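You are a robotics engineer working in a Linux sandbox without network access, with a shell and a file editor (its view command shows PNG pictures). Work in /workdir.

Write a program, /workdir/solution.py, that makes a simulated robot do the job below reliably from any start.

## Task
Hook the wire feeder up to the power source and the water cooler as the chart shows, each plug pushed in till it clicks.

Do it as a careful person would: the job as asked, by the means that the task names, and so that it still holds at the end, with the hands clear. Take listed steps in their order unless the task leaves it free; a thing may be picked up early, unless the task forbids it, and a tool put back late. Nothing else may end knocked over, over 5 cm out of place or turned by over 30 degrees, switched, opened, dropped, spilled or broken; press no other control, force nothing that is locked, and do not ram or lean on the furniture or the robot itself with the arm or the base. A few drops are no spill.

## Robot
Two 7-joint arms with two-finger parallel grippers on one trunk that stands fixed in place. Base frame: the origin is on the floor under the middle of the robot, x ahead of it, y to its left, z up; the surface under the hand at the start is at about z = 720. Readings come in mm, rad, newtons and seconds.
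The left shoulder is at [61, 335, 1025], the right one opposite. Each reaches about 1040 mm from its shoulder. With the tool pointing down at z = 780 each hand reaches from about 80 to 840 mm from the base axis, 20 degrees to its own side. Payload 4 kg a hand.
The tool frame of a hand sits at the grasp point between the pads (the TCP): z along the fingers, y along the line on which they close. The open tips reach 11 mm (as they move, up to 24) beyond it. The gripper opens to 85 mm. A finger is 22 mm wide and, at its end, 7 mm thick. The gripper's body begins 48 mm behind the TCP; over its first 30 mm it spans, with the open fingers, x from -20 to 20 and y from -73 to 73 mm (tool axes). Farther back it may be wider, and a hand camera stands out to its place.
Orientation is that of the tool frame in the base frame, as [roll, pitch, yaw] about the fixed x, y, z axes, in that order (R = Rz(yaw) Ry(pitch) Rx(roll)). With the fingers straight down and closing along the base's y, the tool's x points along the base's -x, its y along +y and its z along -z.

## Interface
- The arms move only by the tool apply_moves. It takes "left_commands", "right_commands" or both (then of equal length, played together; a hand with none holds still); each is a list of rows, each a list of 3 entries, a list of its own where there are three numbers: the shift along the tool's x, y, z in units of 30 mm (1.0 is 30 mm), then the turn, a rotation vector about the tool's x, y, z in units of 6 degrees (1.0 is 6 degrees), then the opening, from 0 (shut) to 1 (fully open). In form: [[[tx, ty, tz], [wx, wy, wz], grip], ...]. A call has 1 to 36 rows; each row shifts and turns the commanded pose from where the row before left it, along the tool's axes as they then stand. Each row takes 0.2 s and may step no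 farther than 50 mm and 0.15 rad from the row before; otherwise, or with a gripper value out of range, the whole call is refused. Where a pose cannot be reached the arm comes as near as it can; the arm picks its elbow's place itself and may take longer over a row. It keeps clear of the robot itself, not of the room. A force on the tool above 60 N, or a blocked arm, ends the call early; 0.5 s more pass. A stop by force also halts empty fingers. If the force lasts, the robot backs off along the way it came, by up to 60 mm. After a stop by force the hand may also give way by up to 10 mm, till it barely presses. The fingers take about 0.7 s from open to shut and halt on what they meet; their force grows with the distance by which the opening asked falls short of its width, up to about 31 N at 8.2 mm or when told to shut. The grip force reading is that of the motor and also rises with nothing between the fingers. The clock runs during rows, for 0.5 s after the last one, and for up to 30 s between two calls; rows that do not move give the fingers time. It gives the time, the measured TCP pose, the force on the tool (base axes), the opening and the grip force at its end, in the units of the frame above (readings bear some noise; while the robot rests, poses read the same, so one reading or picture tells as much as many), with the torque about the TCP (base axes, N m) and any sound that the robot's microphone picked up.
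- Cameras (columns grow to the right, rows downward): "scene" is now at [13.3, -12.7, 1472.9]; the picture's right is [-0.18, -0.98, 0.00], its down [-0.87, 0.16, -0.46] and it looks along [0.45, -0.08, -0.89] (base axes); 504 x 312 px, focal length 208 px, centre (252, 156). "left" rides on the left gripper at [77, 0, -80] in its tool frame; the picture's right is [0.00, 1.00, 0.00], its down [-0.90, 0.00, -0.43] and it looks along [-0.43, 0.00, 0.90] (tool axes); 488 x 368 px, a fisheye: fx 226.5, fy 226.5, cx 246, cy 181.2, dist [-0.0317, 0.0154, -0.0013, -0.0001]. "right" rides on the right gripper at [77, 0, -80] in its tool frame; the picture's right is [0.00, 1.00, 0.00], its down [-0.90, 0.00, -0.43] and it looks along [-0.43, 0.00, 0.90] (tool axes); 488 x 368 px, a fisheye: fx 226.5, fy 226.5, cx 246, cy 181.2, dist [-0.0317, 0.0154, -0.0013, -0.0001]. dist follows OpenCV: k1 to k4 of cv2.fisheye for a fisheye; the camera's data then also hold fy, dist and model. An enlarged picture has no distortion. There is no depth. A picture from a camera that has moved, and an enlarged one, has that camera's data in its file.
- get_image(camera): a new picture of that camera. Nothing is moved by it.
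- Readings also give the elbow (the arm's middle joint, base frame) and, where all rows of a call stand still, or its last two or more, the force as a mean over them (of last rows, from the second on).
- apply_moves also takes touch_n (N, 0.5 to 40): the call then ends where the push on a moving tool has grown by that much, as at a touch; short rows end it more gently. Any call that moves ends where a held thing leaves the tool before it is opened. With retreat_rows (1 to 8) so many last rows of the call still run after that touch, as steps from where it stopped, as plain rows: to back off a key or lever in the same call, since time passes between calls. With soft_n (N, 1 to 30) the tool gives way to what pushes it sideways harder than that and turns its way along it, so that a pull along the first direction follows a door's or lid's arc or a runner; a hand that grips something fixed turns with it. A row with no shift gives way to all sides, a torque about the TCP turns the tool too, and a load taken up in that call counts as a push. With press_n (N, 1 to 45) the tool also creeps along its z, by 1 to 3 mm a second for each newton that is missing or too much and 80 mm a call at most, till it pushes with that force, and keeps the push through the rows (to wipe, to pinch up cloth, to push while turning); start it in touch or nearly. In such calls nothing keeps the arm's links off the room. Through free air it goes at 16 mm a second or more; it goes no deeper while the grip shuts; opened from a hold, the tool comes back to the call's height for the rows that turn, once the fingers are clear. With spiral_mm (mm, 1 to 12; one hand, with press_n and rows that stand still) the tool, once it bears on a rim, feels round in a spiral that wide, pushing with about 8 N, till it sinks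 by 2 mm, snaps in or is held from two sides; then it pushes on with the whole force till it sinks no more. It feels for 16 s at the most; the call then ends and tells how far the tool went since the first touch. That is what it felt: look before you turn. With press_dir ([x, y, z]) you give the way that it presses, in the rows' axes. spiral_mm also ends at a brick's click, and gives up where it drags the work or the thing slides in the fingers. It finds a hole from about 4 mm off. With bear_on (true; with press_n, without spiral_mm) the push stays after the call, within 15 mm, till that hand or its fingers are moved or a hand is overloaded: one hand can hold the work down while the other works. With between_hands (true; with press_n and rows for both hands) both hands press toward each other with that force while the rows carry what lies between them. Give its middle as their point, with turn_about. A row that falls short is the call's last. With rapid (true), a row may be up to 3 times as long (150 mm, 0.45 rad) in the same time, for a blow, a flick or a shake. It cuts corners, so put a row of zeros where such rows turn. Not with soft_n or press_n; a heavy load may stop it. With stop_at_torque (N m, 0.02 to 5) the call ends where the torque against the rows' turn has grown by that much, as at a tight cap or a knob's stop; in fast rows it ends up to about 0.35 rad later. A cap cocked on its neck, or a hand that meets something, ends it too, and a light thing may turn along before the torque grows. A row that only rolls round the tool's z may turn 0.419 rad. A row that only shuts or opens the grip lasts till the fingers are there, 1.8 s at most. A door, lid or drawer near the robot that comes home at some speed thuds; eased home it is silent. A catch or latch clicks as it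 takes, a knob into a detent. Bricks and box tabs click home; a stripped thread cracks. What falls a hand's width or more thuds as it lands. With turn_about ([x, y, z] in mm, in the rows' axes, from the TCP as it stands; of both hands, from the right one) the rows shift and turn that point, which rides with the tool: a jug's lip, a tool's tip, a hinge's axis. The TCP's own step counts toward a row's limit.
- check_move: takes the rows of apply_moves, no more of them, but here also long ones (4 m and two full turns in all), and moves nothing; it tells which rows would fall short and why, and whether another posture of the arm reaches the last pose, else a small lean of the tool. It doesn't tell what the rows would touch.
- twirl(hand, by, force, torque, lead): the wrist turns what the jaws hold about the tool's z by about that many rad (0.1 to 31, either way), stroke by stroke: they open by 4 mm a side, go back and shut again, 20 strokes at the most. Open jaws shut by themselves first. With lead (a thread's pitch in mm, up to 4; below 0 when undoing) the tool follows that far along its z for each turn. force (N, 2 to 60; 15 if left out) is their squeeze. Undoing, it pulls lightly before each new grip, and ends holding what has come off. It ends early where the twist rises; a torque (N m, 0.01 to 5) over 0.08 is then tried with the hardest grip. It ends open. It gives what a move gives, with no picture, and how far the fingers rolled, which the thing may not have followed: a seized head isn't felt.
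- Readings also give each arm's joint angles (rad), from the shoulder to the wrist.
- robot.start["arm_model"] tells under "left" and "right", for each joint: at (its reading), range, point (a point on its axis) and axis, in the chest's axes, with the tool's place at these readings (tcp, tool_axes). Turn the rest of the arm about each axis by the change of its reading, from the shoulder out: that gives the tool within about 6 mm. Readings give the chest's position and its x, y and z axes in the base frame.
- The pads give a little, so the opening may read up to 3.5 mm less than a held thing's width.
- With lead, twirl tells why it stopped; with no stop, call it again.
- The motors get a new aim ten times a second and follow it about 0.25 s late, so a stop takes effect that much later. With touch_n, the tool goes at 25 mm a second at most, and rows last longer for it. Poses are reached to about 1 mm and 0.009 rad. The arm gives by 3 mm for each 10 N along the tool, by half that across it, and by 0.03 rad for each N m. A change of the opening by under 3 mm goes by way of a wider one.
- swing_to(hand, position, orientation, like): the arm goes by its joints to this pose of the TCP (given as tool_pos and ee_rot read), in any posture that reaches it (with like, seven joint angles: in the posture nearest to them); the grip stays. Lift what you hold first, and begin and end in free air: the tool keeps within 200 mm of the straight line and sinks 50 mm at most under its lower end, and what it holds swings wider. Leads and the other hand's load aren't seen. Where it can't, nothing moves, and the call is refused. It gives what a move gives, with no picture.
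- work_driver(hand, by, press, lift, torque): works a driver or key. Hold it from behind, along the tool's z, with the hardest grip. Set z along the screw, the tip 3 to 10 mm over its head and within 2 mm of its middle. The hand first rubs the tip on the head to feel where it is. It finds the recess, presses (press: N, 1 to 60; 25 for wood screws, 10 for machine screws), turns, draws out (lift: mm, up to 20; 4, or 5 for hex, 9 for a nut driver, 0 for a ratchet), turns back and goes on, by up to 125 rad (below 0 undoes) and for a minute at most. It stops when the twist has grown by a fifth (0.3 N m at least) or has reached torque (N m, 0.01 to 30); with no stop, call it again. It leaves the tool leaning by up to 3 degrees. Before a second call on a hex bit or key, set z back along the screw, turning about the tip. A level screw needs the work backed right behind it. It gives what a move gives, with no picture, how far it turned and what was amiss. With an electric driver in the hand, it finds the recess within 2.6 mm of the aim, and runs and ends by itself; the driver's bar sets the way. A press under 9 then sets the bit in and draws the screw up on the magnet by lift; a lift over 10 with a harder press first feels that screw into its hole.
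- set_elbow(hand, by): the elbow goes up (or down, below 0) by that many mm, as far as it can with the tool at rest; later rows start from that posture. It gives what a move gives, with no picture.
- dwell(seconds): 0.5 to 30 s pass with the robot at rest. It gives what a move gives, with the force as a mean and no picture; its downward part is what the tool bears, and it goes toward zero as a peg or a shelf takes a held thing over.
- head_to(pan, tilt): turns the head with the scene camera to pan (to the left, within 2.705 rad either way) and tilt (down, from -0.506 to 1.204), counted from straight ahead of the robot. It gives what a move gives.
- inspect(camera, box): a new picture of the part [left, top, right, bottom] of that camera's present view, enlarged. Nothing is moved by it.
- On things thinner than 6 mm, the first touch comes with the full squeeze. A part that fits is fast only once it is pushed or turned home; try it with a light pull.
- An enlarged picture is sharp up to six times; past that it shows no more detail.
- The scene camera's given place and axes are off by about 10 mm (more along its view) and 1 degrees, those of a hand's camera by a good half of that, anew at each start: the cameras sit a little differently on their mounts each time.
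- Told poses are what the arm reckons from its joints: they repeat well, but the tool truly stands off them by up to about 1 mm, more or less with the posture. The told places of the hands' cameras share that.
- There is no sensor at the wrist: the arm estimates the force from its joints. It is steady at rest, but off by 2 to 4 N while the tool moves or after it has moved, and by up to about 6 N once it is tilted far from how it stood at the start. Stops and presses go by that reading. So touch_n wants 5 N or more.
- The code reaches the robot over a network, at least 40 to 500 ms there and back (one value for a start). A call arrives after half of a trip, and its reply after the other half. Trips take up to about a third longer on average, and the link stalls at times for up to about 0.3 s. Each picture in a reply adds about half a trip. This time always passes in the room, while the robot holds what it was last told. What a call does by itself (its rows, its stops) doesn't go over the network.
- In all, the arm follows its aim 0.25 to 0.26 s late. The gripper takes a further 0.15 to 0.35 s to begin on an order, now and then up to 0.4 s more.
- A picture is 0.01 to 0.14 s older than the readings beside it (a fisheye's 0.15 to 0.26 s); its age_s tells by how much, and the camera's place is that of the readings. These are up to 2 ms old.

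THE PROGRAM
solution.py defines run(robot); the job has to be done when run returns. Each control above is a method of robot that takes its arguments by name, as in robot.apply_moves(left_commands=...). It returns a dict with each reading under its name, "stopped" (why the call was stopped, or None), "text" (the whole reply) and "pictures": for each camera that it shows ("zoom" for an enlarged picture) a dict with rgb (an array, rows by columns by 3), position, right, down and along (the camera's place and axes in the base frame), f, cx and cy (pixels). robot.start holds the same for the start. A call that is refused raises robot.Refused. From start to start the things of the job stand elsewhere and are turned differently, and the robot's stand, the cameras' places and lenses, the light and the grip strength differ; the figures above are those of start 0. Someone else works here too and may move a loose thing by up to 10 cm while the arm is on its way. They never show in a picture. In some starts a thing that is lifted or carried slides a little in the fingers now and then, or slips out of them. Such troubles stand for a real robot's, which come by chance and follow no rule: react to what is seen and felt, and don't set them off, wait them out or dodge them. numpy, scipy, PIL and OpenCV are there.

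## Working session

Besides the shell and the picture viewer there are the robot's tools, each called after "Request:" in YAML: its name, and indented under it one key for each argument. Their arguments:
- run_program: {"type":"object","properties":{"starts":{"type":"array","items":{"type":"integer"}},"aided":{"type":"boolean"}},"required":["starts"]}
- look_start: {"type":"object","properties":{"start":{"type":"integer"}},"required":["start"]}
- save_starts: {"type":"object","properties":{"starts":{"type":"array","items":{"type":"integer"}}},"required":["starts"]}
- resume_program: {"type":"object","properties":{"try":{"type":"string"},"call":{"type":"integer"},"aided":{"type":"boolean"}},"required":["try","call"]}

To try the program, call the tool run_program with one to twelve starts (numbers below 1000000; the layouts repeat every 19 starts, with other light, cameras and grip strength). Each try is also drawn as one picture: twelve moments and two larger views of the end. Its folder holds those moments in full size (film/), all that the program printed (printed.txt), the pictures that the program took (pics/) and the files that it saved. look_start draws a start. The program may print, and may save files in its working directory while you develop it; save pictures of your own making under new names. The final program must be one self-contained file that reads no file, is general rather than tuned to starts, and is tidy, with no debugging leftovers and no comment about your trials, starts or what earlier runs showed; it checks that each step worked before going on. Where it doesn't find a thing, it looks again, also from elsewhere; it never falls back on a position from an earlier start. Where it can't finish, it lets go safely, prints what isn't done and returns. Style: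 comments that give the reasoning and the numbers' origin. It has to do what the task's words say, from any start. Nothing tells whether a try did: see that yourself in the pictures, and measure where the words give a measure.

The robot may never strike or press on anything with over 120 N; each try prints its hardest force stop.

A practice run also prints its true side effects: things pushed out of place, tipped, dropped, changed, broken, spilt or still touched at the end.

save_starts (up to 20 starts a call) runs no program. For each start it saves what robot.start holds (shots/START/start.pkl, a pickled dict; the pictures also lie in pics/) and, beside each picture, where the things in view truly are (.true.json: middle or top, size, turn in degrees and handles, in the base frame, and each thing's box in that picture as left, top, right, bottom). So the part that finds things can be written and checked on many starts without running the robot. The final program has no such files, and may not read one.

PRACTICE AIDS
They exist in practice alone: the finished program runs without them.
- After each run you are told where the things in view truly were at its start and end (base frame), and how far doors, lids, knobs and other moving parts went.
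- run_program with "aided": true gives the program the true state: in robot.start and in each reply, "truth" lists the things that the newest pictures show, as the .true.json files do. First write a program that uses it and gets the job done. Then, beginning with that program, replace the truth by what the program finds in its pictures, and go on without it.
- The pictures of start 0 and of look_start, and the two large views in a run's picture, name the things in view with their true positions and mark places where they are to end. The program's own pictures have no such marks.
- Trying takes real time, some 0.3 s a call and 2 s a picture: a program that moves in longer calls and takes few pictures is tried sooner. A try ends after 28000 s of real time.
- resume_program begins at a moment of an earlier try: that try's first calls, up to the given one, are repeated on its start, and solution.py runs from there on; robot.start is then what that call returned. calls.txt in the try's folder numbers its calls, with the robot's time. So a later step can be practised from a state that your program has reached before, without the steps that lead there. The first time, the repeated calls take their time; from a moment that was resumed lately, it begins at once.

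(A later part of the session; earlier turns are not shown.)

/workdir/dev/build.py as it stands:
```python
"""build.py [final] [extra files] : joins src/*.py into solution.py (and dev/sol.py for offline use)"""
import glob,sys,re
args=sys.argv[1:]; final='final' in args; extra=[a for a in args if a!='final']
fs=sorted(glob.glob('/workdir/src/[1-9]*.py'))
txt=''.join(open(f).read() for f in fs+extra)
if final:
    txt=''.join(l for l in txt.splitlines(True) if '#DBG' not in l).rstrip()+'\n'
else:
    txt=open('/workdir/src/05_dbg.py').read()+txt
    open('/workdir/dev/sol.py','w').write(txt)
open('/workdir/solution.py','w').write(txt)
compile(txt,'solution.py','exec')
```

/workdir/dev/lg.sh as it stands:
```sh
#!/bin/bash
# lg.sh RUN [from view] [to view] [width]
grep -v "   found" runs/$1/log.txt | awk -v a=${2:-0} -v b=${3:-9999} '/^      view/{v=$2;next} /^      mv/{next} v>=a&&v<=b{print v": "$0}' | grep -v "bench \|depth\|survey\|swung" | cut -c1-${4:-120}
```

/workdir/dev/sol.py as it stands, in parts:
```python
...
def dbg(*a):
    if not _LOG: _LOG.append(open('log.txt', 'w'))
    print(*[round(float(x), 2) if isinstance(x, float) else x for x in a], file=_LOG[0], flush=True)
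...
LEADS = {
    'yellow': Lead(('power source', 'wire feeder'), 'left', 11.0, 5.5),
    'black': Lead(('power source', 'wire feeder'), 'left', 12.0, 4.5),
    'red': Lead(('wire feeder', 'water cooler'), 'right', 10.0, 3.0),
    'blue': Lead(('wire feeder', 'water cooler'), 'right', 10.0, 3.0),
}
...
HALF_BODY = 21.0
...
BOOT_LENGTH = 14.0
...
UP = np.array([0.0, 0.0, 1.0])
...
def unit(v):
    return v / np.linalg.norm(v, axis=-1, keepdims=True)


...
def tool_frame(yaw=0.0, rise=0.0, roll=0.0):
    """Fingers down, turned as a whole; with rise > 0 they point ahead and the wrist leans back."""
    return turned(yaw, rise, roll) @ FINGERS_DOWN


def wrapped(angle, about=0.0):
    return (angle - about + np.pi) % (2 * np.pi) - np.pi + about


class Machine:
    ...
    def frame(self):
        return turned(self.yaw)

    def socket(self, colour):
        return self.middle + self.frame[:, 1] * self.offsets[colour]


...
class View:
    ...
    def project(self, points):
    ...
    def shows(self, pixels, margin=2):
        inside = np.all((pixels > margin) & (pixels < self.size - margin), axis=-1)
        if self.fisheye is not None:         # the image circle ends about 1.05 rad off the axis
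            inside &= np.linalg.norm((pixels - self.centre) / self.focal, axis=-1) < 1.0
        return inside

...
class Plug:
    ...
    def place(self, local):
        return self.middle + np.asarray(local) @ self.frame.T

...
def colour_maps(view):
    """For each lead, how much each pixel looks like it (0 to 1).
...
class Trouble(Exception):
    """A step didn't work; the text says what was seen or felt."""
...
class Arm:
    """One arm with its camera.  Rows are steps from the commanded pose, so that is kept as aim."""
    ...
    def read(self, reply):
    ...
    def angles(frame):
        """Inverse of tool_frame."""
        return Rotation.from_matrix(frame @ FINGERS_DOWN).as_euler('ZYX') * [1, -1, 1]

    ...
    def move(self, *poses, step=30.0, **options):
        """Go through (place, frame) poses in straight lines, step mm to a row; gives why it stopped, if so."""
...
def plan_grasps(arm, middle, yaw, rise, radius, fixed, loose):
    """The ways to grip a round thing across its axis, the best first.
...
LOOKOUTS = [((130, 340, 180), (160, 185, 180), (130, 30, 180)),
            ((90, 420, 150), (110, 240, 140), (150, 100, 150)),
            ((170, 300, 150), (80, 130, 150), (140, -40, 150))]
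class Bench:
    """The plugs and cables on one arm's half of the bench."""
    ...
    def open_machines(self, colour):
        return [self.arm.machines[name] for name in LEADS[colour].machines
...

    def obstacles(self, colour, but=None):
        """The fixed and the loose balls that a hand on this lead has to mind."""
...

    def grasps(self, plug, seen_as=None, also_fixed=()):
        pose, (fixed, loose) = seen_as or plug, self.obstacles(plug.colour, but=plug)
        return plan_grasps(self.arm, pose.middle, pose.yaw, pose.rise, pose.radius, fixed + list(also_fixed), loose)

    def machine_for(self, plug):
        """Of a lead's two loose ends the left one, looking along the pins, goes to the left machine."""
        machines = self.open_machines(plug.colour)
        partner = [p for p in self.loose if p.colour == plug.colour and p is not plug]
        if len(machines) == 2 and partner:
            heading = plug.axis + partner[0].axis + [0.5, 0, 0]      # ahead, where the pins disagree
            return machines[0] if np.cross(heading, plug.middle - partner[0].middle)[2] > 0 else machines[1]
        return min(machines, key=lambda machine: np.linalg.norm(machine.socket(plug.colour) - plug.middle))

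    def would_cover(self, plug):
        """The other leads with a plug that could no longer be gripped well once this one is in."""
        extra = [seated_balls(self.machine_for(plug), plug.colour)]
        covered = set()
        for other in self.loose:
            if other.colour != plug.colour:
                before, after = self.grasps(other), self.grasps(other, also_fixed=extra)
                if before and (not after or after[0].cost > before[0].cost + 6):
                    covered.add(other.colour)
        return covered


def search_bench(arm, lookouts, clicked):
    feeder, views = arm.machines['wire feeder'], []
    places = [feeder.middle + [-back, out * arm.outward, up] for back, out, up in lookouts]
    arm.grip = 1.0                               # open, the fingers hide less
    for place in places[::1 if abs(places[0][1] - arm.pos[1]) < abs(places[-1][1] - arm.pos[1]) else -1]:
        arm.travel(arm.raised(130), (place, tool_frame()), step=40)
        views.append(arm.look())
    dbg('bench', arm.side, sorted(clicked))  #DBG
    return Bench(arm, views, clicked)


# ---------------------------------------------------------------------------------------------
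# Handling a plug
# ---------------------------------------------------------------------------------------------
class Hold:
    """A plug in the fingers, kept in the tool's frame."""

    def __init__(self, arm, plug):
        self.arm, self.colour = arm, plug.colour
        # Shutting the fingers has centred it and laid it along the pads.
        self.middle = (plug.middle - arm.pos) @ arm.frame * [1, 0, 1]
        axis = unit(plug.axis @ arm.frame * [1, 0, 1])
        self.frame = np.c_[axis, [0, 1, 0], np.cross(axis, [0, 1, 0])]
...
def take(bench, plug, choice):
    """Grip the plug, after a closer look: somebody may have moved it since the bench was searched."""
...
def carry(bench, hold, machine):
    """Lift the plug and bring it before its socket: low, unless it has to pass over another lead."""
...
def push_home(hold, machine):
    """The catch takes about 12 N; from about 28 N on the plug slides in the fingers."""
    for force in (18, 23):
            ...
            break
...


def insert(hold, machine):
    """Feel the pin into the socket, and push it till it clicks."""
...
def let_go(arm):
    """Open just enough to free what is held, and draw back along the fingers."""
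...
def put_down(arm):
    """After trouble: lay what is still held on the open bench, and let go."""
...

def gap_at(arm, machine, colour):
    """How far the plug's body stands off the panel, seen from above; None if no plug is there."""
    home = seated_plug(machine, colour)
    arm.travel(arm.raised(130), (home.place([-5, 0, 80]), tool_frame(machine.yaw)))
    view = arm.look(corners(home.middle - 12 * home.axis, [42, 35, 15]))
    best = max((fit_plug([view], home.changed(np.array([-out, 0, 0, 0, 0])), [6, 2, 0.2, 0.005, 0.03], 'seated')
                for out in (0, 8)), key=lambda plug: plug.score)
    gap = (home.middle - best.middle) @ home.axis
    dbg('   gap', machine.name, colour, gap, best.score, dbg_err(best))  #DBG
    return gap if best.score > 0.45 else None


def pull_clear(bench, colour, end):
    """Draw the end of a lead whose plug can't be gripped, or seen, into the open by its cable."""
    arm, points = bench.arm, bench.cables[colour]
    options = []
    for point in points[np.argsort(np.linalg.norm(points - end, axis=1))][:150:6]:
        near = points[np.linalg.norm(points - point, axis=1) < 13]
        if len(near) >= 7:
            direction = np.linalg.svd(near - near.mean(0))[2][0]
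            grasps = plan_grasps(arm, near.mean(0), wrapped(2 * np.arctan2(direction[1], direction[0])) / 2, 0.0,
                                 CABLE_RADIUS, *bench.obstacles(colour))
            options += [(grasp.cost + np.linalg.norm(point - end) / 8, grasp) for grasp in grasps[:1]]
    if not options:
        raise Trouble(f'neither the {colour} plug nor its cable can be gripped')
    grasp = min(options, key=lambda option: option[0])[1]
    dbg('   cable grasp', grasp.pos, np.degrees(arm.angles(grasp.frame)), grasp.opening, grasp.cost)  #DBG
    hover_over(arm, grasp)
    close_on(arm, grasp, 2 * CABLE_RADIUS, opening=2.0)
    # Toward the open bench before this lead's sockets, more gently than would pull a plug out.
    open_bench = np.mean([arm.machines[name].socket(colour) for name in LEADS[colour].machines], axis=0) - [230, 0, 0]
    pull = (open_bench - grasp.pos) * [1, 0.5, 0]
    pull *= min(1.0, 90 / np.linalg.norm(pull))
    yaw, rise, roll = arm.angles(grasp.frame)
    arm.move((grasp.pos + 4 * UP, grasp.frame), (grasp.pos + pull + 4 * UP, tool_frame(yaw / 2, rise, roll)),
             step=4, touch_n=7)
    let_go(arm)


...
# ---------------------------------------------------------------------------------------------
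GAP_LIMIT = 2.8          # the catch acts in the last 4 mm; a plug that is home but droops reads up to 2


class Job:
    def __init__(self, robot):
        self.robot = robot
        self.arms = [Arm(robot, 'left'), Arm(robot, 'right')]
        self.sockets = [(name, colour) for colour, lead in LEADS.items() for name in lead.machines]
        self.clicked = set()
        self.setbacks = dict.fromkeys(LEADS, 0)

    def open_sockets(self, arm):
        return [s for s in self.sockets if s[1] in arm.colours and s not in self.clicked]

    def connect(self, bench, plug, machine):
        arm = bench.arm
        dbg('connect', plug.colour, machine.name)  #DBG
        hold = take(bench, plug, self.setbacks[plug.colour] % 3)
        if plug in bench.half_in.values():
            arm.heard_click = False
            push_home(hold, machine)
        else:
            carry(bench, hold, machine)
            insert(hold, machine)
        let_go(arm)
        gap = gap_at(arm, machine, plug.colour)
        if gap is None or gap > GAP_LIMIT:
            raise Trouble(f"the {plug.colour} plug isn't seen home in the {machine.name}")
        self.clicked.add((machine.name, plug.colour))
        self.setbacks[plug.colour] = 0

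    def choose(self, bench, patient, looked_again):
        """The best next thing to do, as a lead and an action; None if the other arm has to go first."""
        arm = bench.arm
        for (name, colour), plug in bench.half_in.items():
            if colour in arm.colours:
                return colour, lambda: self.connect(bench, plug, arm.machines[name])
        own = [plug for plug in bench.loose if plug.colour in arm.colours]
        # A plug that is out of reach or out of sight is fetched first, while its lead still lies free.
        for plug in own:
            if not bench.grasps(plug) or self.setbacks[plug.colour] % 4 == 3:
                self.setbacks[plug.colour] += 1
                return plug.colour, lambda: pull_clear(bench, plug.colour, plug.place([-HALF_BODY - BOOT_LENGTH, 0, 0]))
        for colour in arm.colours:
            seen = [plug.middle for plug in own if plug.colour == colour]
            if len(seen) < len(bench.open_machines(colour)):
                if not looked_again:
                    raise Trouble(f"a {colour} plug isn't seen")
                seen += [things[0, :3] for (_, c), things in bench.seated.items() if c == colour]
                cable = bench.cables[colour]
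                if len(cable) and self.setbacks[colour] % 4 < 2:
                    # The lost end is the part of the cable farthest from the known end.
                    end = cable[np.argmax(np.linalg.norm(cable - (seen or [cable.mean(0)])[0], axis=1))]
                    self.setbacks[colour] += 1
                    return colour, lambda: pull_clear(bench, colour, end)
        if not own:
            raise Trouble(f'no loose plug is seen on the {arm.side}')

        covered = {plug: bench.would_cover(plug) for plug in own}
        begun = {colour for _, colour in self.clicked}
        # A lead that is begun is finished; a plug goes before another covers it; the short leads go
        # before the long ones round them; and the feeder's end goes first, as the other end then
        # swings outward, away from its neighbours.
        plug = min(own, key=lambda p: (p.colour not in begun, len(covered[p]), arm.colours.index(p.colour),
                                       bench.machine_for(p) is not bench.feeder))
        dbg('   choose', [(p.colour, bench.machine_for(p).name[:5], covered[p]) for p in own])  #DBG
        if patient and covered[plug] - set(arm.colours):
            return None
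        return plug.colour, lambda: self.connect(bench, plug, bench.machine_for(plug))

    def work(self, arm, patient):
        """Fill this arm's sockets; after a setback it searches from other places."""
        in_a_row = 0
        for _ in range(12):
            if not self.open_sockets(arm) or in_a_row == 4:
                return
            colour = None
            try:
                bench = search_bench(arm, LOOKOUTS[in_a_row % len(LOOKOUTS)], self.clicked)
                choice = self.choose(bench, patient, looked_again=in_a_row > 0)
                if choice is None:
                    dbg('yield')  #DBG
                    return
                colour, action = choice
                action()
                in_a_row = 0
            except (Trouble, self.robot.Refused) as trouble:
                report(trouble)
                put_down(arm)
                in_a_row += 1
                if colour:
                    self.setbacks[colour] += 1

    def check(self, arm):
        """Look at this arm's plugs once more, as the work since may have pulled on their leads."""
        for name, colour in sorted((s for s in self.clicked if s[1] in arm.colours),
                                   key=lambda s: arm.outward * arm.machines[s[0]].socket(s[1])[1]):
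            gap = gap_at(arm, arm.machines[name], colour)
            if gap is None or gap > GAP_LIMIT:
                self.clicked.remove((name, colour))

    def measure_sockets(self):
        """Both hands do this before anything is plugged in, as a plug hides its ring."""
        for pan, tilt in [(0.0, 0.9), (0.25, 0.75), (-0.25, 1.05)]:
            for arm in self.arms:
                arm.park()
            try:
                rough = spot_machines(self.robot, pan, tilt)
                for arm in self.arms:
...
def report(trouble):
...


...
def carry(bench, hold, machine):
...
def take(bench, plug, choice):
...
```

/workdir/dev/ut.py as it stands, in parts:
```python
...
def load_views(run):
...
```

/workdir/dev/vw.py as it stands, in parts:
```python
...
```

View /workdir/v/a.png

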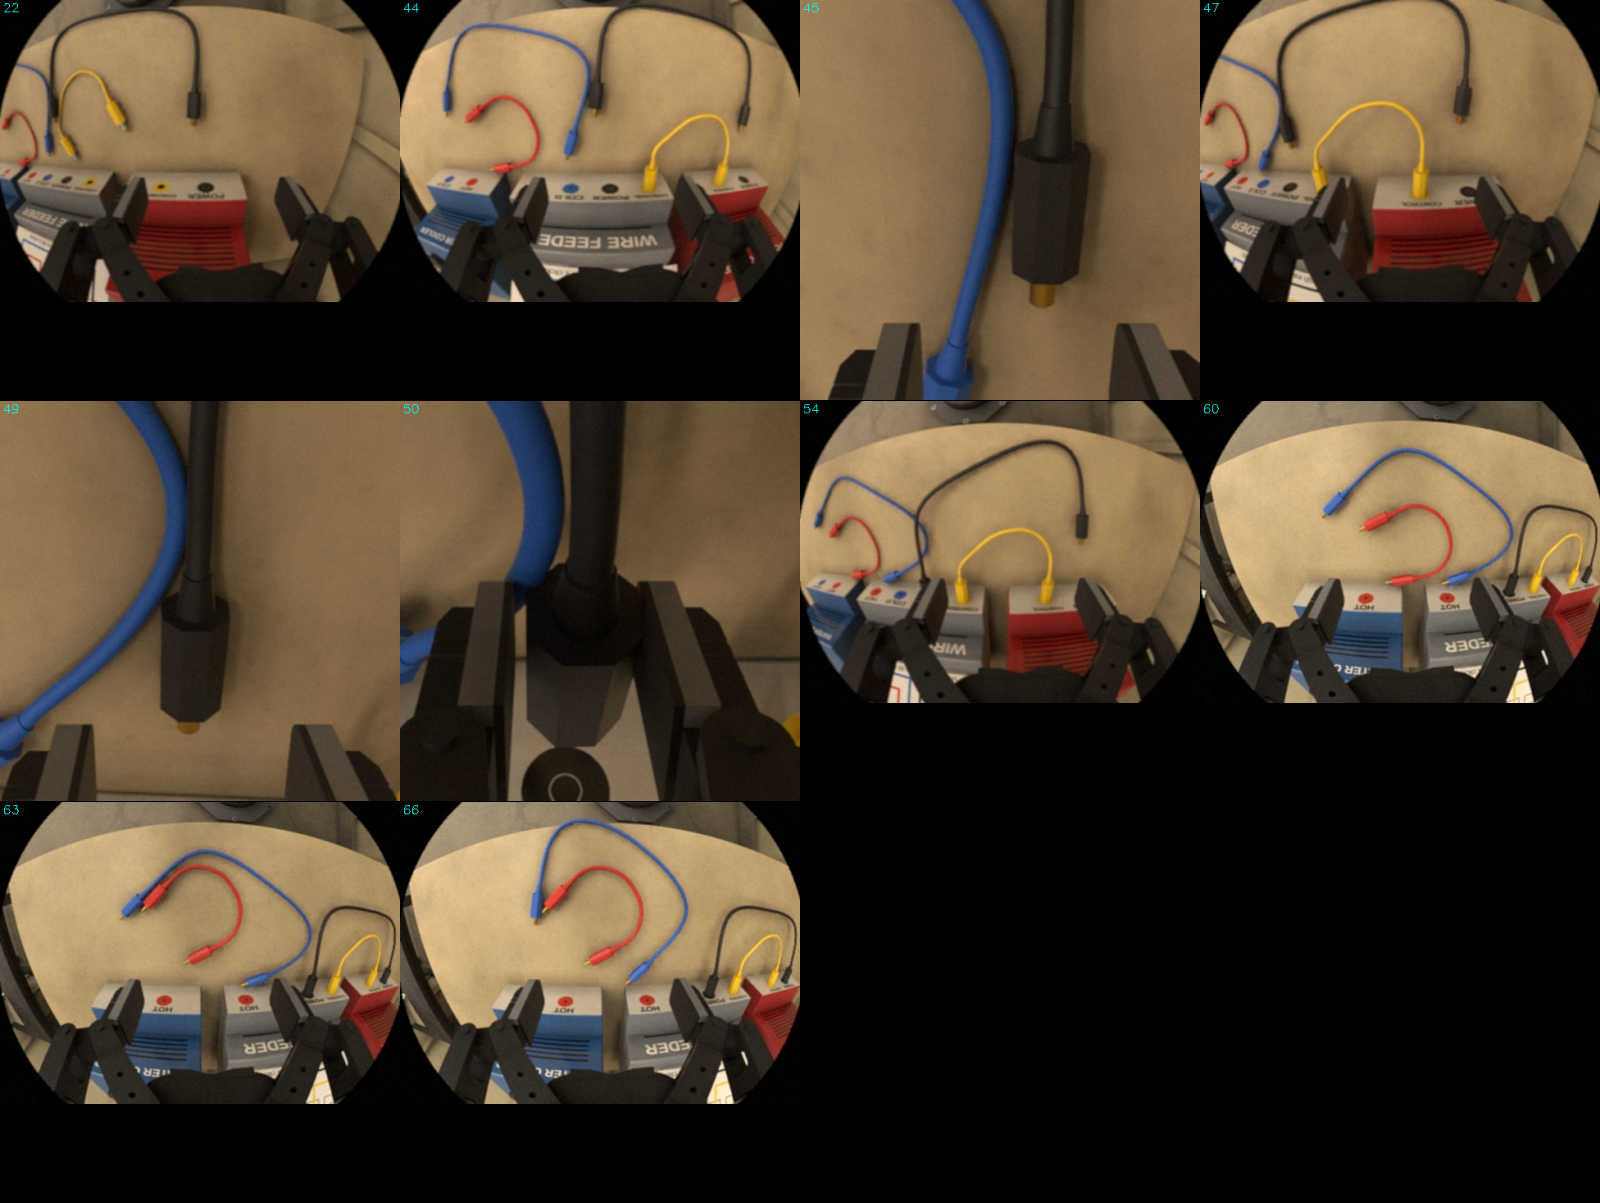

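```bash
cd /workdir; python3 - <<'E'
def sub(f,a,b):
    s=open(f).read(); assert s.count(a)==1,(f,a,s.count(a)); open(f,'w').write(s.replace(a,b))
f='src/70_plan.py'
sub(f,'''        return covered


def search_bench''','''        return covered

    def is_woven_under(self, colour):
        """Whether this lead crosses just once beneath its neighbour, and would hook it if it went first.

        One of its plugs then lies outside the neighbour's two, and no picture shows it unbroken.
        """
        ends = [plug.middle for plug in self.loose if plug.colour == colour]
        others = [plug.middle for plug in self.loose if plug.colour in self.arm.colours and plug.colour != colour]
        if len(ends) < 2 or len(others) < 2:
            return False
        chord = others[1] - others[0]
        if sum(0 < (end - others[0]) @ chord < chord @ chord for end in ends) != 1:
            return False
        for view in self.views:
            pixels = view.project(ends)
            if view.shows(pixels).all():
                patches = cv2.connectedComponents((colour_maps(view)[colour] > 0.4).astype(np.uint8))[1]
                first, second = (patches[int(row), int(column)] for column, row in pixels)
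                if first == second > 0:
                    return False
        return True


def search_bench''')
f='src/80_act.py'
s=open(f).read()
a=s.index("    # Toward the open bench before")
s=s[:a]+'''    # It goes 90 mm toward the open bench before this lead's sockets or, if it is there already, on
    # away from the end; but not to the bench's edge.
    open_bench = np.mean([arm.machines[name].socket(colour) for name in LEADS[colour].machines], axis=0) - [230, 0, 0]
    pull, away = (open_bench - grasp.pos) * [1, 0.5, 0], unit((grasp.pos - end) * [1, 1, 0])
    pull *= min(1.0, 90 / np.linalg.norm(pull))
    pull += away * (90 - np.linalg.norm(pull))
    pull[0] = max(pull[0], open_bench[0] - 10 - grasp.pos[0])
    # Meanwhile the hand turns the end halfway toward the machines.
    yaw, rise, roll = arm.angles(grasp.frame)
    heading = yaw if grasp.frame[:, 0] @ away > 0 else wrapped(yaw + np.pi)
    yaw = arm.outward * np.clip(arm.outward * (yaw - heading / 2), *arm.yaw_range)
    # A lead slides with far less than 7 N, and a plug that is in holds more.
    arm.move((grasp.pos + 4 * UP, grasp.frame), (grasp.pos + pull + 4 * UP, tool_frame(yaw, rise, roll)),
             step=4, touch_n=7)
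    let_go(arm)


'''
open(f,'w').write(s)
f='src/90_job.py'
s=open(f).read()
a=s.index("class Job"); b=s.index("    def check")
s=s[:a]+'''class Job:
    def __init__(self, robot):
        self.robot = robot
        self.arms = [Arm(robot, 'left'), Arm(robot, 'right')]
        self.sockets = [(name, colour) for colour, lead in LEADS.items() for name in lead.machines]
        self.clicked = set()
        self.tried = {colour: [] for colour in LEADS}    # 'grip' or 'pull', since a plug of that lead went in

    def open_sockets(self, arm):
        return [s for s in self.sockets if s[1] in arm.colours and s not in self.clicked]

    def tried_twice(self, colour, what):
        return self.tried[colour][-2:] == [what, what]

    def connect(self, bench, plug, machine):
        arm, tried = bench.arm, self.tried[plug.colour]
        dbg('connect', plug.colour, machine.name)  #DBG
        tried.append('grip')
        hold = take(bench, plug, choice=(tried.count('grip') - 1) % 3)
        if plug in bench.half_in.values():
            arm.heard_click = False
            push_home(hold, machine)
        else:
            carry(bench, hold, machine)
            insert(hold, machine)
        let_go(arm)
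        if not is_home(arm, machine, plug.colour):
            raise Trouble(f"the {plug.colour} plug isn't seen home in the {machine.name}")
        self.clicked.add((machine.name, plug.colour))
        tried.clear()

    def end_to_fetch(self, bench, colour, looked_again):
        """The end of this lead that should first be drawn into the open, if any."""
        plugs = [plug for plug in bench.loose if plug.colour == colour]
        for plug in sorted(plugs, key=bench.grip_cost, reverse=True):
            if bench.grip_cost(plug) > AWKWARD or self.tried_twice(colour, 'grip'):
                return plug.place([-HALF_BODY - BOOT_LENGTH, 0, 0])
        if len(plugs) < len(bench.open_machines(colour)):
            if not looked_again:
                raise Trouble(f"a {colour} plug isn't seen")
            cable = bench.cables[colour]
            if len(cable):                       # the lost end is the part farthest from the known one
                known = [plug.middle for plug in plugs]
                known += [things[0, :3] for (_, c), things in bench.seated.items() if c == colour]
                return cable[np.argmax(np.linalg.norm(cable - (known or [cable.mean(0)])[0], axis=1))]
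        return None

    def step(self, bench, patient, looked_again):
        """Do the best next thing with this arm; False if the other arm should go first."""
        arm = bench.arm
        for (name, colour), plug in bench.half_in.items():
            if colour in arm.colours:
                self.connect(bench, plug, arm.machines[name])
                return True
        ready = [plug for plug in bench.loose if plug.colour in arm.colours and bench.grasps(plug)]
        # An end that is hemmed in or out of sight is fetched first, while its lead still lies free.
        # If two pulls haven't helped, the plugs that can be gripped have their turn.
        for colour in sorted(arm.colours, key=lambda c: len(self.tried[c])):
            if not (ready and self.tried_twice(colour, 'pull')):
                end = self.end_to_fetch(bench, colour, looked_again)
                if end is not None:
                    self.tried[colour].append('pull')
                    pull_clear(bench, colour, end)
                    return True
        if not ready:
            raise Trouble(f'no loose plug is seen on the {arm.side}')

        covered = {plug: bench.would_cover(plug) for plug in ready}
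        begun = {colour for _, colour in self.clicked}
        # A lead that is begun is finished; an upper lead goes before one that is woven under it; a
        # plug goes before another covers it; the short leads go before the long ones round them; and
        # the feeder's end goes first, as the other end then swings outward, away from its neighbours.
        plug = min(ready, key=lambda p: (p.colour not in begun, bench.is_woven_under(p.colour), len(covered[p]),
                                         arm.colours.index(p.colour), bench.machine_for(p) is not bench.feeder))
        dbg('   choose', [(p.colour, bench.machine_for(p).name[:5], bench.is_woven_under(p.colour), covered[p]) for p in ready])  #DBG
        if patient and covered[plug] - set(arm.colours):
            dbg('yield')  #DBG
            return False
        self.connect(bench, plug, bench.machine_for(plug))
        return True

    def work(self, arm, patient):
        """Fill this arm's sockets; after a setback it searches from other places."""
        setbacks = 0
        for _ in range(12):                      # three steps to a socket before the other arm has a turn
            if not self.open_sockets(arm) or setbacks > len(LOOKOUTS):
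                return
            try:
                bench = search_bench(arm, LOOKOUTS[setbacks % len(LOOKOUTS)], self.clicked)
                if not self.step(bench, patient, looked_again=setbacks > 0):
                    return
                setbacks = 0
            except (Trouble, self.robot.Refused) as trouble:
                report(trouble)
                put_down(arm)
                setbacks += 1

'''+s[b:]
s=s.replace('''            gap = gap_at(arm, arm.machines[name], colour)
            if gap is None or gap > GAP_LIMIT:
''','''            if not is_home(arm, arm.machines[name], colour):
''')
s=s.replace("GAP_LIMIT = 2.8          # the catch acts in the last 4 mm; a plug that is home but droops reads up to 2\n",
 "AWKWARD = 14.0           # the cost of a grip at which a finger would land squarely on something loose\n")
open(f,'w').write(s)
f='src/80_act.py'
sub(f,'''def gap_at(arm, machine, colour):
    """How far the plug's body stands off the panel, seen from above; None if no plug is there."""''','''def is_home(arm, machine, colour):
    """Whether, seen from above, a plug of this colour stands in the socket with its body at the panel."""''')
sub(f,"    return gap if best.score > 0.45 else None\n","""    # The catch acts in the last 4 mm; a plug that is home but droops reads up to 2 mm.
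    return best.score > 0.45 and gap < 2.8
""")
f='src/70_plan.py'
sub(f,'''    def machine_for(self, plug):''','''    def grip_cost(self, plug):
        return min((grasp.cost for grasp in self.grasps(plug)), default=np.inf)

    def machine_for(self, plug):''')
sub(f,'''        pose, (fixed, loose) = seen_as or plug, self.obstacles(plug.colour, but=plug)
        return plan_grasps(''','''        pose, (fixed, loose) = seen_as or plug, self.obstacles(plug.colour, but=plug)
        return plan_grasps(''')
E
python3 dev/build.py
cat > dev/t_woven.py <<'E'
from ut import *
import sol,glob
sol.dbg=lambda *a:None
class A: pass
for d in sorted(sum([glob.glob(f'/workdir/runs/{a}*') for a in sys.argv[1:]],[])):
    run=d.split('/')[-1];V=load_views(run);first={};v=0
    for l in open(d+'/log.txt'):
        s=l.split()
        if s and s[0]=='view':v=int(s[1])
        if s and s[0]=='bench':first.setdefault(s[1],v)
    o=[]
    for side,n in first.items():
        vs=[V[k] for k in (n-2,n-1,n)]
        arm=A();arm.side=side;arm.outward=1 if side=='left' else -1;arm.machines=vs[0].machines;arm.yaw_range=(-1.6,1.9)
        arm.colours=[c for c,l in LEADS.items() if l.hand==side]
        b=Bench(arm,vs,set());t=time.time()
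        o+=[f"{c}:{int(b.is_woven_under(c))}"+str([round(b.grip_cost(p),1) for p in b.loose if p.colour==c]) for c in arm.colours]
    print(run,*o,'t%.1f'%(time.time()-t))
E
python3 dev/t_woven.py 013 014 012_start14 011
```

```text
Traceback (most recent call last):
  File "/workdir/dev/t_woven.py", line 18, in <module>
    print(run,*o,'t%.1f'%(time.time()-t))
                                      ^
NameError: name 't' is not defined
```

```bash
cd /workdir; sed -i 's/    o=\[\]/    o=[];t=time.time()/' dev/t_woven.py; python3 dev/t_woven.py 013 014 012_start14
```

```text
012_start14 yellow:1[0.0, 0.0] black:0[0.0, 0.0] red:0[0.0, 0.0] blue:0[0.0, 0.0] t0.1
013_start38 yellow:0[0.0, 0.0] black:0[0.0, 0.0] red:0[0.0, 0.0] blue:0[0.0, 0.0] t0.1
013_start39 yellow:0[0.0, 0.0] black:0[0.0, 0.0] red:0[0.0, 0.0] blue:0[3.1, 0.0] t0.1
013_start40 yellow:0[0.0, 0.0] black:0[0.0, 0.0] red:0[0.0, 0.0] blue:0[0.0, 0.0] t0.1
013_start41 yellow:0[0.0, 0.0] black:0[0.0, 0.0] red:0[0.0, 0.0] blue:0[5.4, 0.0] t0.1
013_start42 yellow:0[0.0, 0.0] black:0[0.0, 0.0] red:0[0.0, 0.0] blue:0[0.0, 0.0] t0.1
013_start43 yellow:0[0.0, 0.0] black:0[0.0, 0.0] red:0[0.0, 0.0] blue:0[0.0, 0.0] t0.1
013_start47 yellow:0[0.0, 0.0] black:0[0.0, 0.0] red:0[0.0, 3.3] blue:0[0.0, 0.0] t0.1
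013_start48 yellow:0[0.0, 0.8] black:0[0.0, 3.8] red:0[0.0, 0.0] blue:0[0.0, 0.0] t0.1
013_start49 yellow:0[0.0, 0.0] black:0[0.0, 0.0] red:0[0.0, 0.0] blue:0[0.0, 0.0] t0.1
013_start51 yellow:0[0.0, 0.0] black:0[0.0, 0.0] red:0[0.0, 0.0] blue:0[0.0, 0.0] t0.1
013_start53 yellow:0[0.0, 0.0] black:0[0.0, 0.0] red:0[0.0, 0.0] blue:0[0.0, 0.0] t0.1
013_start55 yellow:0[0.0, 0.0] black:0[0.0, 0.0] red:0[0.0, 0.0] blue:0[0.0, 0.0] t0.1
014_start44 yellow:0[0.0, 0.0] black:0[0.0, 0.0] red:0[4.0, 0.0] blue:0[0.0, 4.7] t0.1
014_start45 yellow:0[0.0, 0.0] black:0[0.0, 5.6] red:0[0.0, inf] blue:0[inf, 0.0] t0.2
014_start46 yellow:0[0.0, 2.2] black:0[0.0, 0.0] red:0[0.0, 0.0] blue:0[0.0, 0.0] t0.1
014_start50 yellow:0[0.0, 0.0] black:0[0.0, 0.0] red:0[0.0, 0.0] blue:0[0.0, 0.0] t0.1
014_start52 yellow:1[0.0, 0.0] black:0[0.0, 0.0] red:0[0.0, 0.0] blue:0[0.0, 0.0] t0.1
014_start54 yellow:0[0.0, 0.0] black:0[0.0, 0.0] red:0[0.0, 0.0] blue:0[0.0, 0.0] t0.1
```

```bash
cd /workdir; python3 dev/build.py; grep -c injected solution.py; ls runs | tail -3
```

```text
0
014_start50
014_start52
014_start54
```

Request:
run_program:
  starts: [71,90,109,64,83,63]
  aided: true

```text
start 71: the program ran to its end; ended at 424 s after 239 calls; force stops 0; side effects: none; picture: runs/015_start71/film.png
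truly, at the start (base frame, mm): black power lead middle [351.0, 236.0, 727.0]; black power lead plug middle [484.0, 396.0, 731.0], turned -87.0 degrees; black power lead plug middle [476.0, 90.0, 731.0], turned -85.0 degrees; yellow control lead middle [335.0, 141.0, 724.0]; yellow control lead plug middle [432.0, 197.0, 730.0], turned -103.0 degrees; yellow control lead plug middle [398.0, 45.0, 730.0], turned -106.0 degrees; blue hose middle [378.0, -137.0, 724.0]; blue hose plug middle [496.0, -300.0, 729.0], turned -95.0 degrees; blue hose plug middle [520.0, 4.0, 729.0], turned -95.0 degrees; red hose middle [409.0, -157.0, 725.0]; red hose plug middle [495.0, -230.0, 729.0], turned -87.0 degrees; red hose plug middle [487.0, -75.0, 729.0], turned -87.0 degrees; hook-up chart middle [770.0, 45.0, 960.0], turned -94.0 degrees
truly, at the end (base frame, mm): black power lead middle [485.0, 253.0, 759.0]; black power lead plug middle [594.0, 396.0, 770.0], turned -91.0 degrees; black power lead plug middle [594.0, 90.0, 770.0], turned -90.0 degrees; yellow control lead middle [511.0, 235.0, 762.0]; yellow control lead plug middle [594.0, 314.0, 770.0], turned -89.0 degrees; yellow control lead plug middle [594.0, 160.0, 770.0], turned -90.0 degrees; blue hose middle [468.0, -132.0, 743.0]; blue hose plug middle [594.0, -285.0, 770.0], turned -90.0 degrees; blue hose plug middle [594.0, 20.0, 770.0], turned -90.0 degrees; red hose middle [512.0, -127.0, 765.0]; red hose plug middle [594.0, -205.0, 770.0], turned -90.0 degrees; red hose plug middle [594.0, -50.0, 770.0], turned -90.0 degrees
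All eight plugs are clicked in.

start 90: the program ran to its end; ended at 444 s after 237 calls; force stops 0; side effects: none; picture: runs/015_start90/film.png
truly, at the start (base frame, mm): black power lead middle [351.0, 236.0, 727.0]; black power lead plug middle [484.0, 396.0, 731.0], turned -87.0 degrees; black power lead plug middle [476.0, 90.0, 731.0], turned -85.0 degrees; yellow control lead middle [335.0, 141.0, 724.0]; yellow control lead plug middle [432.0, 197.0, 730.0], turned -103.0 degrees; yellow control lead plug middle [398.0, 45.0, 730.0], turned -106.0 degrees; blue hose middle [378.0, -137.0, 724.0]; blue hose plug middle [496.0, -300.0, 729.0], turned -95.0 degrees; blue hose plug middle [520.0, 4.0, 729.0], turned -95.0 degrees; red hose middle [409.0, -157.0, 725.0]; red hose plug middle [495.0, -230.0, 729.0], turned -87.0 degrees; red hose plug middle [487.0, -75.0, 729.0], turned -87.0 degrees; hook-up chart middle [770.0, 45.0, 960.0], turned -94.0 degrees
truly, at the end (base frame, mm): black power lead middle [485.0, 254.0, 760.0]; black power lead plug middle [594.0, 396.0, 770.0], turned -91.0 degrees; black power lead plug middle [594.0, 90.0, 770.0], turned -90.0 degrees; yellow control lead middle [511.0, 236.0, 763.0]; yellow control lead plug middle [594.0, 315.0, 770.0], turned -90.0 degrees; yellow control lead plug middle [594.0, 160.0, 770.0], turned -90.0 degrees; blue hose middle [468.0, -132.0, 743.0]; blue hose plug middle [594.0, -285.0, 770.0], turned -90.0 degrees; blue hose plug middle [594.0, 20.0, 770.0], turned -90.0 degrees; red hose middle [512.0, -127.0, 764.0]; red hose plug middle [594.0, -205.0, 769.0], turned -90.0 degrees; red hose plug middle [594.0, -50.0, 770.0], turned -90.0 degrees
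All eight plugs are clicked in.

start 109: the program ran to its end; ended at 827 s after 419 calls; force stops 0; side effects: none; picture: runs/015_start109/film.png
truly, at the start (base frame, mm): black power lead middle [351.0, 236.0, 727.0]; black power lead plug middle [484.0, 396.0, 731.0], turned -87.0 degrees; black power lead plug middle [476.0, 90.0, 731.0], turned -85.0 degrees; yellow control lead middle [335.0, 141.0, 724.0]; yellow control lead plug middle [432.0, 197.0, 730.0], turned -103.0 degrees; yellow control lead plug middle [398.0, 45.0, 730.0], turned -106.0 degrees; blue hose middle [378.0, -137.0, 724.0]; blue hose plug middle [496.0, -300.0, 729.0], turned -95.0 degrees; blue hose plug middle [520.0, 4.0, 729.0], turned -95.0 degrees; red hose middle [409.0, -157.0, 725.0]; red hose plug middle [495.0, -230.0, 729.0], turned -87.0 degrees; red hose plug middle [487.0, -75.0, 729.0], turned -87.0 degrees; hook-up chart middle [770.0, 45.0, 960.0], turned -94.0 degrees
truly, at the end (base frame, mm): black power lead middle [466.0, 242.0, 749.0]; black power lead plug middle [594.0, 395.0, 770.0], turned -90.0 degrees; black power lead plug middle [594.0, 90.0, 770.0], turned -90.0 degrees; yellow control lead middle [457.0, 125.0, 742.0]; yellow control lead plug middle [594.0, 160.0, 770.0], turned -90.0 degrees; yellow control lead plug middle [435.0, 13.0, 734.0], turned -141.0 degrees; blue hose middle [469.0, -136.0, 740.0]; blue hose plug middle [594.0, -285.0, 769.0], turned -90.0 degrees; blue hose plug middle [594.0, 20.0, 769.0], turned -90.0 degrees; red hose middle [512.0, -127.0, 765.0]; red hose plug middle [594.0, -205.0, 770.0], turned -90.0 degrees; red hose plug middle [594.0, -50.0, 770.0], turned -90.0 degrees
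Setback: a yellow plug isn't seen.
Setback: the fingers shut to 21 mm instead of 8.
Setback: the fingers met something 14 mm short of the grip.
Setback: a yellow plug isn't seen.
Setback: the fingers met something 4 mm short of the grip.
Setback: the fingers shut to 21 mm instead of 8.
Setback: a yellow plug isn't seen.
Setback: the fingers met something 19 mm short of the grip.
Setback: the fingers met something 19 mm short of the grip.
Setback: a yellow plug isn't seen.
Setback: the fingers shut to 21 mm instead of 8.
Setback: the fingers shut to 21 mm instead of 8.
Setback: no loose plug is seen on the left.
Setback: a yellow plug isn't seen.
Setback: the fingers met something 5 mm short of the grip.
Setback: the fingers shut to 21 mm instead of 8.
Setback: the fingers shut to 21 mm instead of 8.
Setback: a yellow plug isn't seen.
Setback: the fingers met something 5 mm short of the grip.
Setback: the fingers shut to 21 mm instead of 8.
Setback: the fingers met something 3 mm short of the grip.
Not plugged in: yellow at the power source.

start 64: the program ran to its end; ended at 711 s after 369 calls; force stops 0; side effects: none; picture: runs/015_start64/film.png
truly, at the start (base frame, mm): black power lead middle [440.0, 181.0, 725.0]; black power lead plug middle [579.0, 325.0, 731.0], turned -93.0 degrees; black power lead plug middle [561.0, 21.0, 731.0], turned -93.0 degrees; yellow control lead middle [541.0, 86.0, 724.0]; yellow control lead plug middle [587.0, 184.0, 730.0], turned -65.0 degrees; yellow control lead plug middle [651.0, 43.0, 730.0], turned -66.0 degrees; blue hose middle [469.0, -130.0, 724.0]; blue hose plug middle [541.0, -310.0, 729.0], turned -106.0 degrees; blue hose plug middle [645.0, -30.0, 729.0], turned -108.0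 degrees; red hose middle [613.0, -129.0, 725.0]; red hose plug middle [578.0, -230.0, 729.0], turned -155.0 degrees; red hose plug middle [701.0, -186.0, 729.0], turned -170.0 degrees; hook-up chart middle [888.0, 10.0, 960.0], turned -93.0 degrees
truly, at the end (base frame, mm): black power lead middle [567.0, 192.0, 746.0]; black power lead plug middle [694.0, 345.0, 769.0], turned -90.0 degrees; black power lead plug middle [694.0, 40.0, 770.0], turned -90.0 degrees; yellow control lead middle [612.0, 194.0, 767.0]; yellow control lead plug middle [694.0, 265.0, 771.0], turned -89.0 degrees; yellow control lead plug middle [694.0, 110.0, 771.0], turned -90.0 degrees; blue hose middle [569.0, -187.0, 740.0]; blue hose plug middle [694.0, -335.0, 770.0], turned -90.0 degrees; blue hose plug middle [694.0, -30.0, 770.0], turned -90.0 degrees; red hose middle [614.0, -177.0, 763.0]; red hose plug middle [694.0, -255.0, 769.0], turned -89.0 degrees; red hose plug middle [694.0, -100.0, 769.0], turned -91.0 degrees
Setback: a red plug isn't seen.
Setback: a red plug isn't seen.
Setback: the fingers met something 15 mm short of the grip.
Setback: the red plug isn't where it was seen.
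Setback: the fingers shut to 20 mm instead of 8.
Setback: the red plug isn't where it was seen.
Setback: the red plug isn't where it was seen.
All eight plugs are clicked in.

start 83: the program ran to its end; ended at 570 s after 310 calls; force stops 0; side effects: none; picture: runs/015_start83/film.png
truly, at the start (base frame, mm): black power lead middle [440.0, 181.0, 725.0]; black power lead plug middle [579.0, 325.0, 731.0], turned -93.0 degrees; black power lead plug middle [561.0, 21.0, 731.0], turned -93.0 degrees; yellow control lead middle [541.0, 86.0, 724.0]; yellow control lead plug middle [587.0, 184.0, 730.0], turned -65.0 degrees; yellow control lead plug middle [651.0, 43.0, 730.0], turned -65.0 degrees; blue hose middle [469.0, -130.0, 724.0]; blue hose plug middle [542.0, -310.0, 729.0], turned -106.0 degrees; blue hose plug middle [645.0, -29.0, 729.0], turned -108.0 degrees; red hose middle [613.0, -128.0, 725.0]; red hose plug middle [578.0, -229.0, 729.0], turned -155.0 degrees; red hose plug middle [701.0, -186.0, 729.0], turned -170.0 degrees; hook-up chart middle [888.0, 10.0, 960.0], turned -93.0 degrees
truly, at the end (base frame, mm): black power lead middle [567.0, 192.0, 746.0]; black power lead plug middle [694.0, 345.0, 769.0], turned -90.0 degrees; black power lead plug middle [694.0, 40.0, 770.0], turned -90.0 degrees; yellow control lead middle [612.0, 195.0, 765.0]; yellow control lead plug middle [694.0, 265.0, 770.0], turned -90.0 degrees; yellow control lead plug middle [694.0, 110.0, 770.0], turned -90.0 degrees; blue hose middle [569.0, -186.0, 741.0]; blue hose plug middle [695.0, -335.0, 770.0], turned -90.0 degrees; blue hose plug middle [694.0, -30.0, 770.0], turned -90.0 degrees; red hose middle [614.0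, -177.0, 768.0]; red hose plug middle [694.0, -255.0, 770.0], turned -89.0 degrees; red hose plug middle [694.0, -100.0, 769.0], turned -90.0 degrees
Setback: the fingers met something 5 mm short of the grip.
All eight plugs are clicked in.

start 63: the program ran to its end; ended at 479 s after 249 calls; force stops 0; side effects: none; picture: runs/015_start63/film.png
truly, at the start (base frame, mm): black power lead middle [345.0, 167.0, 725.0]; black power lead plug middle [465.0, 327.0, 731.0], turned -87.0 degrees; black power lead plug middle [484.0, 23.0, 731.0], turned -87.0 degrees; yellow control lead middle [396.0, 202.0, 724.0]; yellow control lead plug middle [504.0, 234.0, 730.0], turned -117.0 degrees; yellow control lead plug middle [434.0, 96.0, 730.0], turned -117.0 degrees; blue hose middle [443.0, -145.0, 724.0]; blue hose plug middle [572.0, -290.0, 729.0], turned -91.0 degrees; blue hose plug middle [576.0, 15.0, 729.0], turned -90.0 degrees; red hose middle [497.0, -102.0, 725.0]; red hose plug middle [583.0, -176.0, 729.0], turned -87.0 degrees; red hose plug middle [574.0, -21.0, 729.0], turned -87.0 degrees; hook-up chart middle [781.0, 23.0, 960.0], turned -93.0 degrees
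truly, at the end (base frame, mm): black power lead middle [467.0, 193.0, 747.0]; black power lead plug middle [594.0, 345.0, 770.0], turned -90.0 degrees; black power lead plug middle [594.0, 40.0, 770.0], turned -90.0 degrees; yellow control lead middle [512.0, 187.0, 766.0]; yellow control lead plug middle [594.0, 265.0, 771.0], turned -90.0 degrees; yellow control lead plug middle [594.0, 110.0, 770.0], turned -90.0 degrees; blue hose middle [467.0, -192.0, 743.0]; blue hose plug middle [594.0, -335.0, 770.0], turned -90.0 degrees; blue hose plug middle [594.0, -30.0, 770.0], turned -90.0 degrees; red hose middle [512.0, -178.0, 765.0]; red hose plug middle [594.0, -255.0, 770.0], turned -90.0 degrees; red hose plug middle [594.0, -100.0, 770.0], turned -89.0 degrees
All eight plugs are clicked in.
```

```bash
cd /workdir; dev/lg.sh 015_start109 0 66 150 | grep -v "held\| gap"; echo; dev/lg.sh 015_start71 0 46 150 | grep -v "held\| gap\|close"
```

```text
24: TROUBLE a yellow plug isn't seen
27:    cable grasp [374.34  51.04 746.06] [-7.31  5.73 -0.  ] 24.0 3.42
27: TROUBLE the fingers shut to 21 mm instead of 8
30:    cable grasp [382.76  53.31 746.06] [15.23  5.73  0.  ] 24.0 3.42
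30: TROUBLE the fingers met something 14 mm short of the grip
33:    choose [('yellow', 'wire ', False, set()), ('black', 'wire ', False, set()), ('black', 'power', False, set())]
33: connect yellow wire feeder
34:    close yellow 0.94 1.0 [431.88 197.3  730.15] [-13.54   0.04] ERR [-0.2  0.3  0.2 -0.5  0. ]
34:    grasp [430.21 197.7  747.17] [-13.54   5.77   0.  ] 36.33 0.0 40
39: TROUBLE a yellow plug isn't seen
42:    cable grasp [407.45  22.58 746.06] [-62.35   5.73   0.  ] 24.0 3.42
42: TROUBLE the fingers met something 4 mm short of the grip
45:    cable grasp [409.32  29.67 746.06] [-64.22   5.73   0.  ] 24.0 3.42
45: TROUBLE the fingers shut to 21 mm instead of 8
48:    choose [('black', 'power', False, set()), ('black', 'wire ', False, set())]
48: connect black wire feeder
49:    close black 0.92 1.0 [493.23  93.93 731.19] [ 0.03 -0.3 ] ERR [ 0.2  0.9 -0.8  0.   1.7]
49:    grasp [491.64  93.92 747.1 ] [0.03 5.73 0.  ] 38.17 0.0 56
54:    choose [('black', 'power', False, set())]
54: connect black power source
55:    close black 0.92 1.0 [484.65 397.78 730.72] [ 8.16 -0.02] ERR [ 0.8  0.7 -0.3  0.2 -0. ]
55:    grasp [483.02 397.55 747.1 ] [8.16 5.73 0.  ] 38.17 0.0 40
60: TROUBLE a yellow plug isn't seen
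63:    cable grasp [415.51  28.06 746.06] [-74.45   5.73   0.  ] 24.0 4.19
63: TROUBLE the fingers met something 19 mm short of the grip
66:    cable grasp [416.63  28.12 746.06] [-71.57   5.73   0.  ] 24.0 3.42
66: TROUBLE the fingers met something 19 mm short of the grip

24:    choose [('yellow', 'power', True, set()), ('yellow', 'wire ', True, set()), ('black', 'wire ', False, set()), ('black', 'power', False, set())]
24: connect black wire feeder
25:    grasp [475.1   90.11 747.12] [4.77 5.86 0.  ] 38.17 0.0 56
30:    choose [('yellow', 'power', False, set()), ('yellow', 'wire ', False, set()), ('black', 'power', False, set())]
30: connect black power source
31:    grasp [484.21 397.39 747.1 ] [10.09  5.73 -0.  ] 38.17 0.0 56
36:    choose [('yellow', 'wire ', False, set()), ('yellow', 'power', False, set())]
36: connect yellow wire feeder
37:    grasp [397.5   46.09 747.23] [-17.08   6.19   0.  ] 36.33 0.0 44
42:    choose [('yellow', 'power', False, set())]
42: connect yellow power source
43:    grasp [521.29 285.26 747.17] [-4.06  5.79 -0.  ] 36.33 0.0 56
```

```bash
cd /workdir; grep "   found\|^      view" runs/015_start109/log.txt | awk '/view/{v=$2;next} v>=24&&v<=39&&/yellow/{print v": "$0}' | cut -c1-140; python3 dev/vw.py 015_start109 3 488 22 23 24 22m 23m 24m 37 38 39
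```

```text
24:    found yellow 0.96 0.77 [432.22 197.25 730.28] [-13.84  -0.1 ] ERR [ 0.2  0.3  0.3 -0.8 -0.1]
24:    found yellow 0.82 0.58 [397.83  44.52 730.35] [-15.88   0.02] ERR [-0.  -0.5  0.3  0.1  0. ]
27:    found yellow 0.89 0.66 [432.32 197.13 730.45] [-13.67   0.09] ERR [ 0.3  0.2  0.4 -0.7  0.1]
27:    found yellow 0.88 0.32 [397.59  43.37 730.43] [-15.15   0.07] ERR [ 0.  -1.7  0.4  0.9  0.1]
30:    found yellow 0.81 0.85 [432.63 197.34 730.31] [-13.62   0.12] ERR [ 0.5  0.5  0.3 -0.6  0.1]
30:    found yellow 0.76 0.58 [399.07  48.83 730.22] [-12.19   0.37] ERR [-0.1  0.8  0.2 -0.2  0.4]
33:    found yellow 0.96 0.76 [432.21 197.47 730.37] [-13.69   0.17] ERR [ 0.1  0.5  0.4 -0.7  0.2]
33:    found yellow 0.82 0.54 [398.37  51.37 730.4 ] [-9.5   0.11] ERR [0.3 0.4 0.4 0.5 0.1]
39:    found yellow 1.2 0.68 [596.68 159.17 771.07] [0.48 3.94] ERR [ 2.7 -0.9  0.9  0.5  3.9]
39:    found yellow 0.74 0.46 [396.79  30.59 730.45] [-61.72  -0.09] ERR [ 0.3 -0.4 -1.6 -1.7 -3.1]
```

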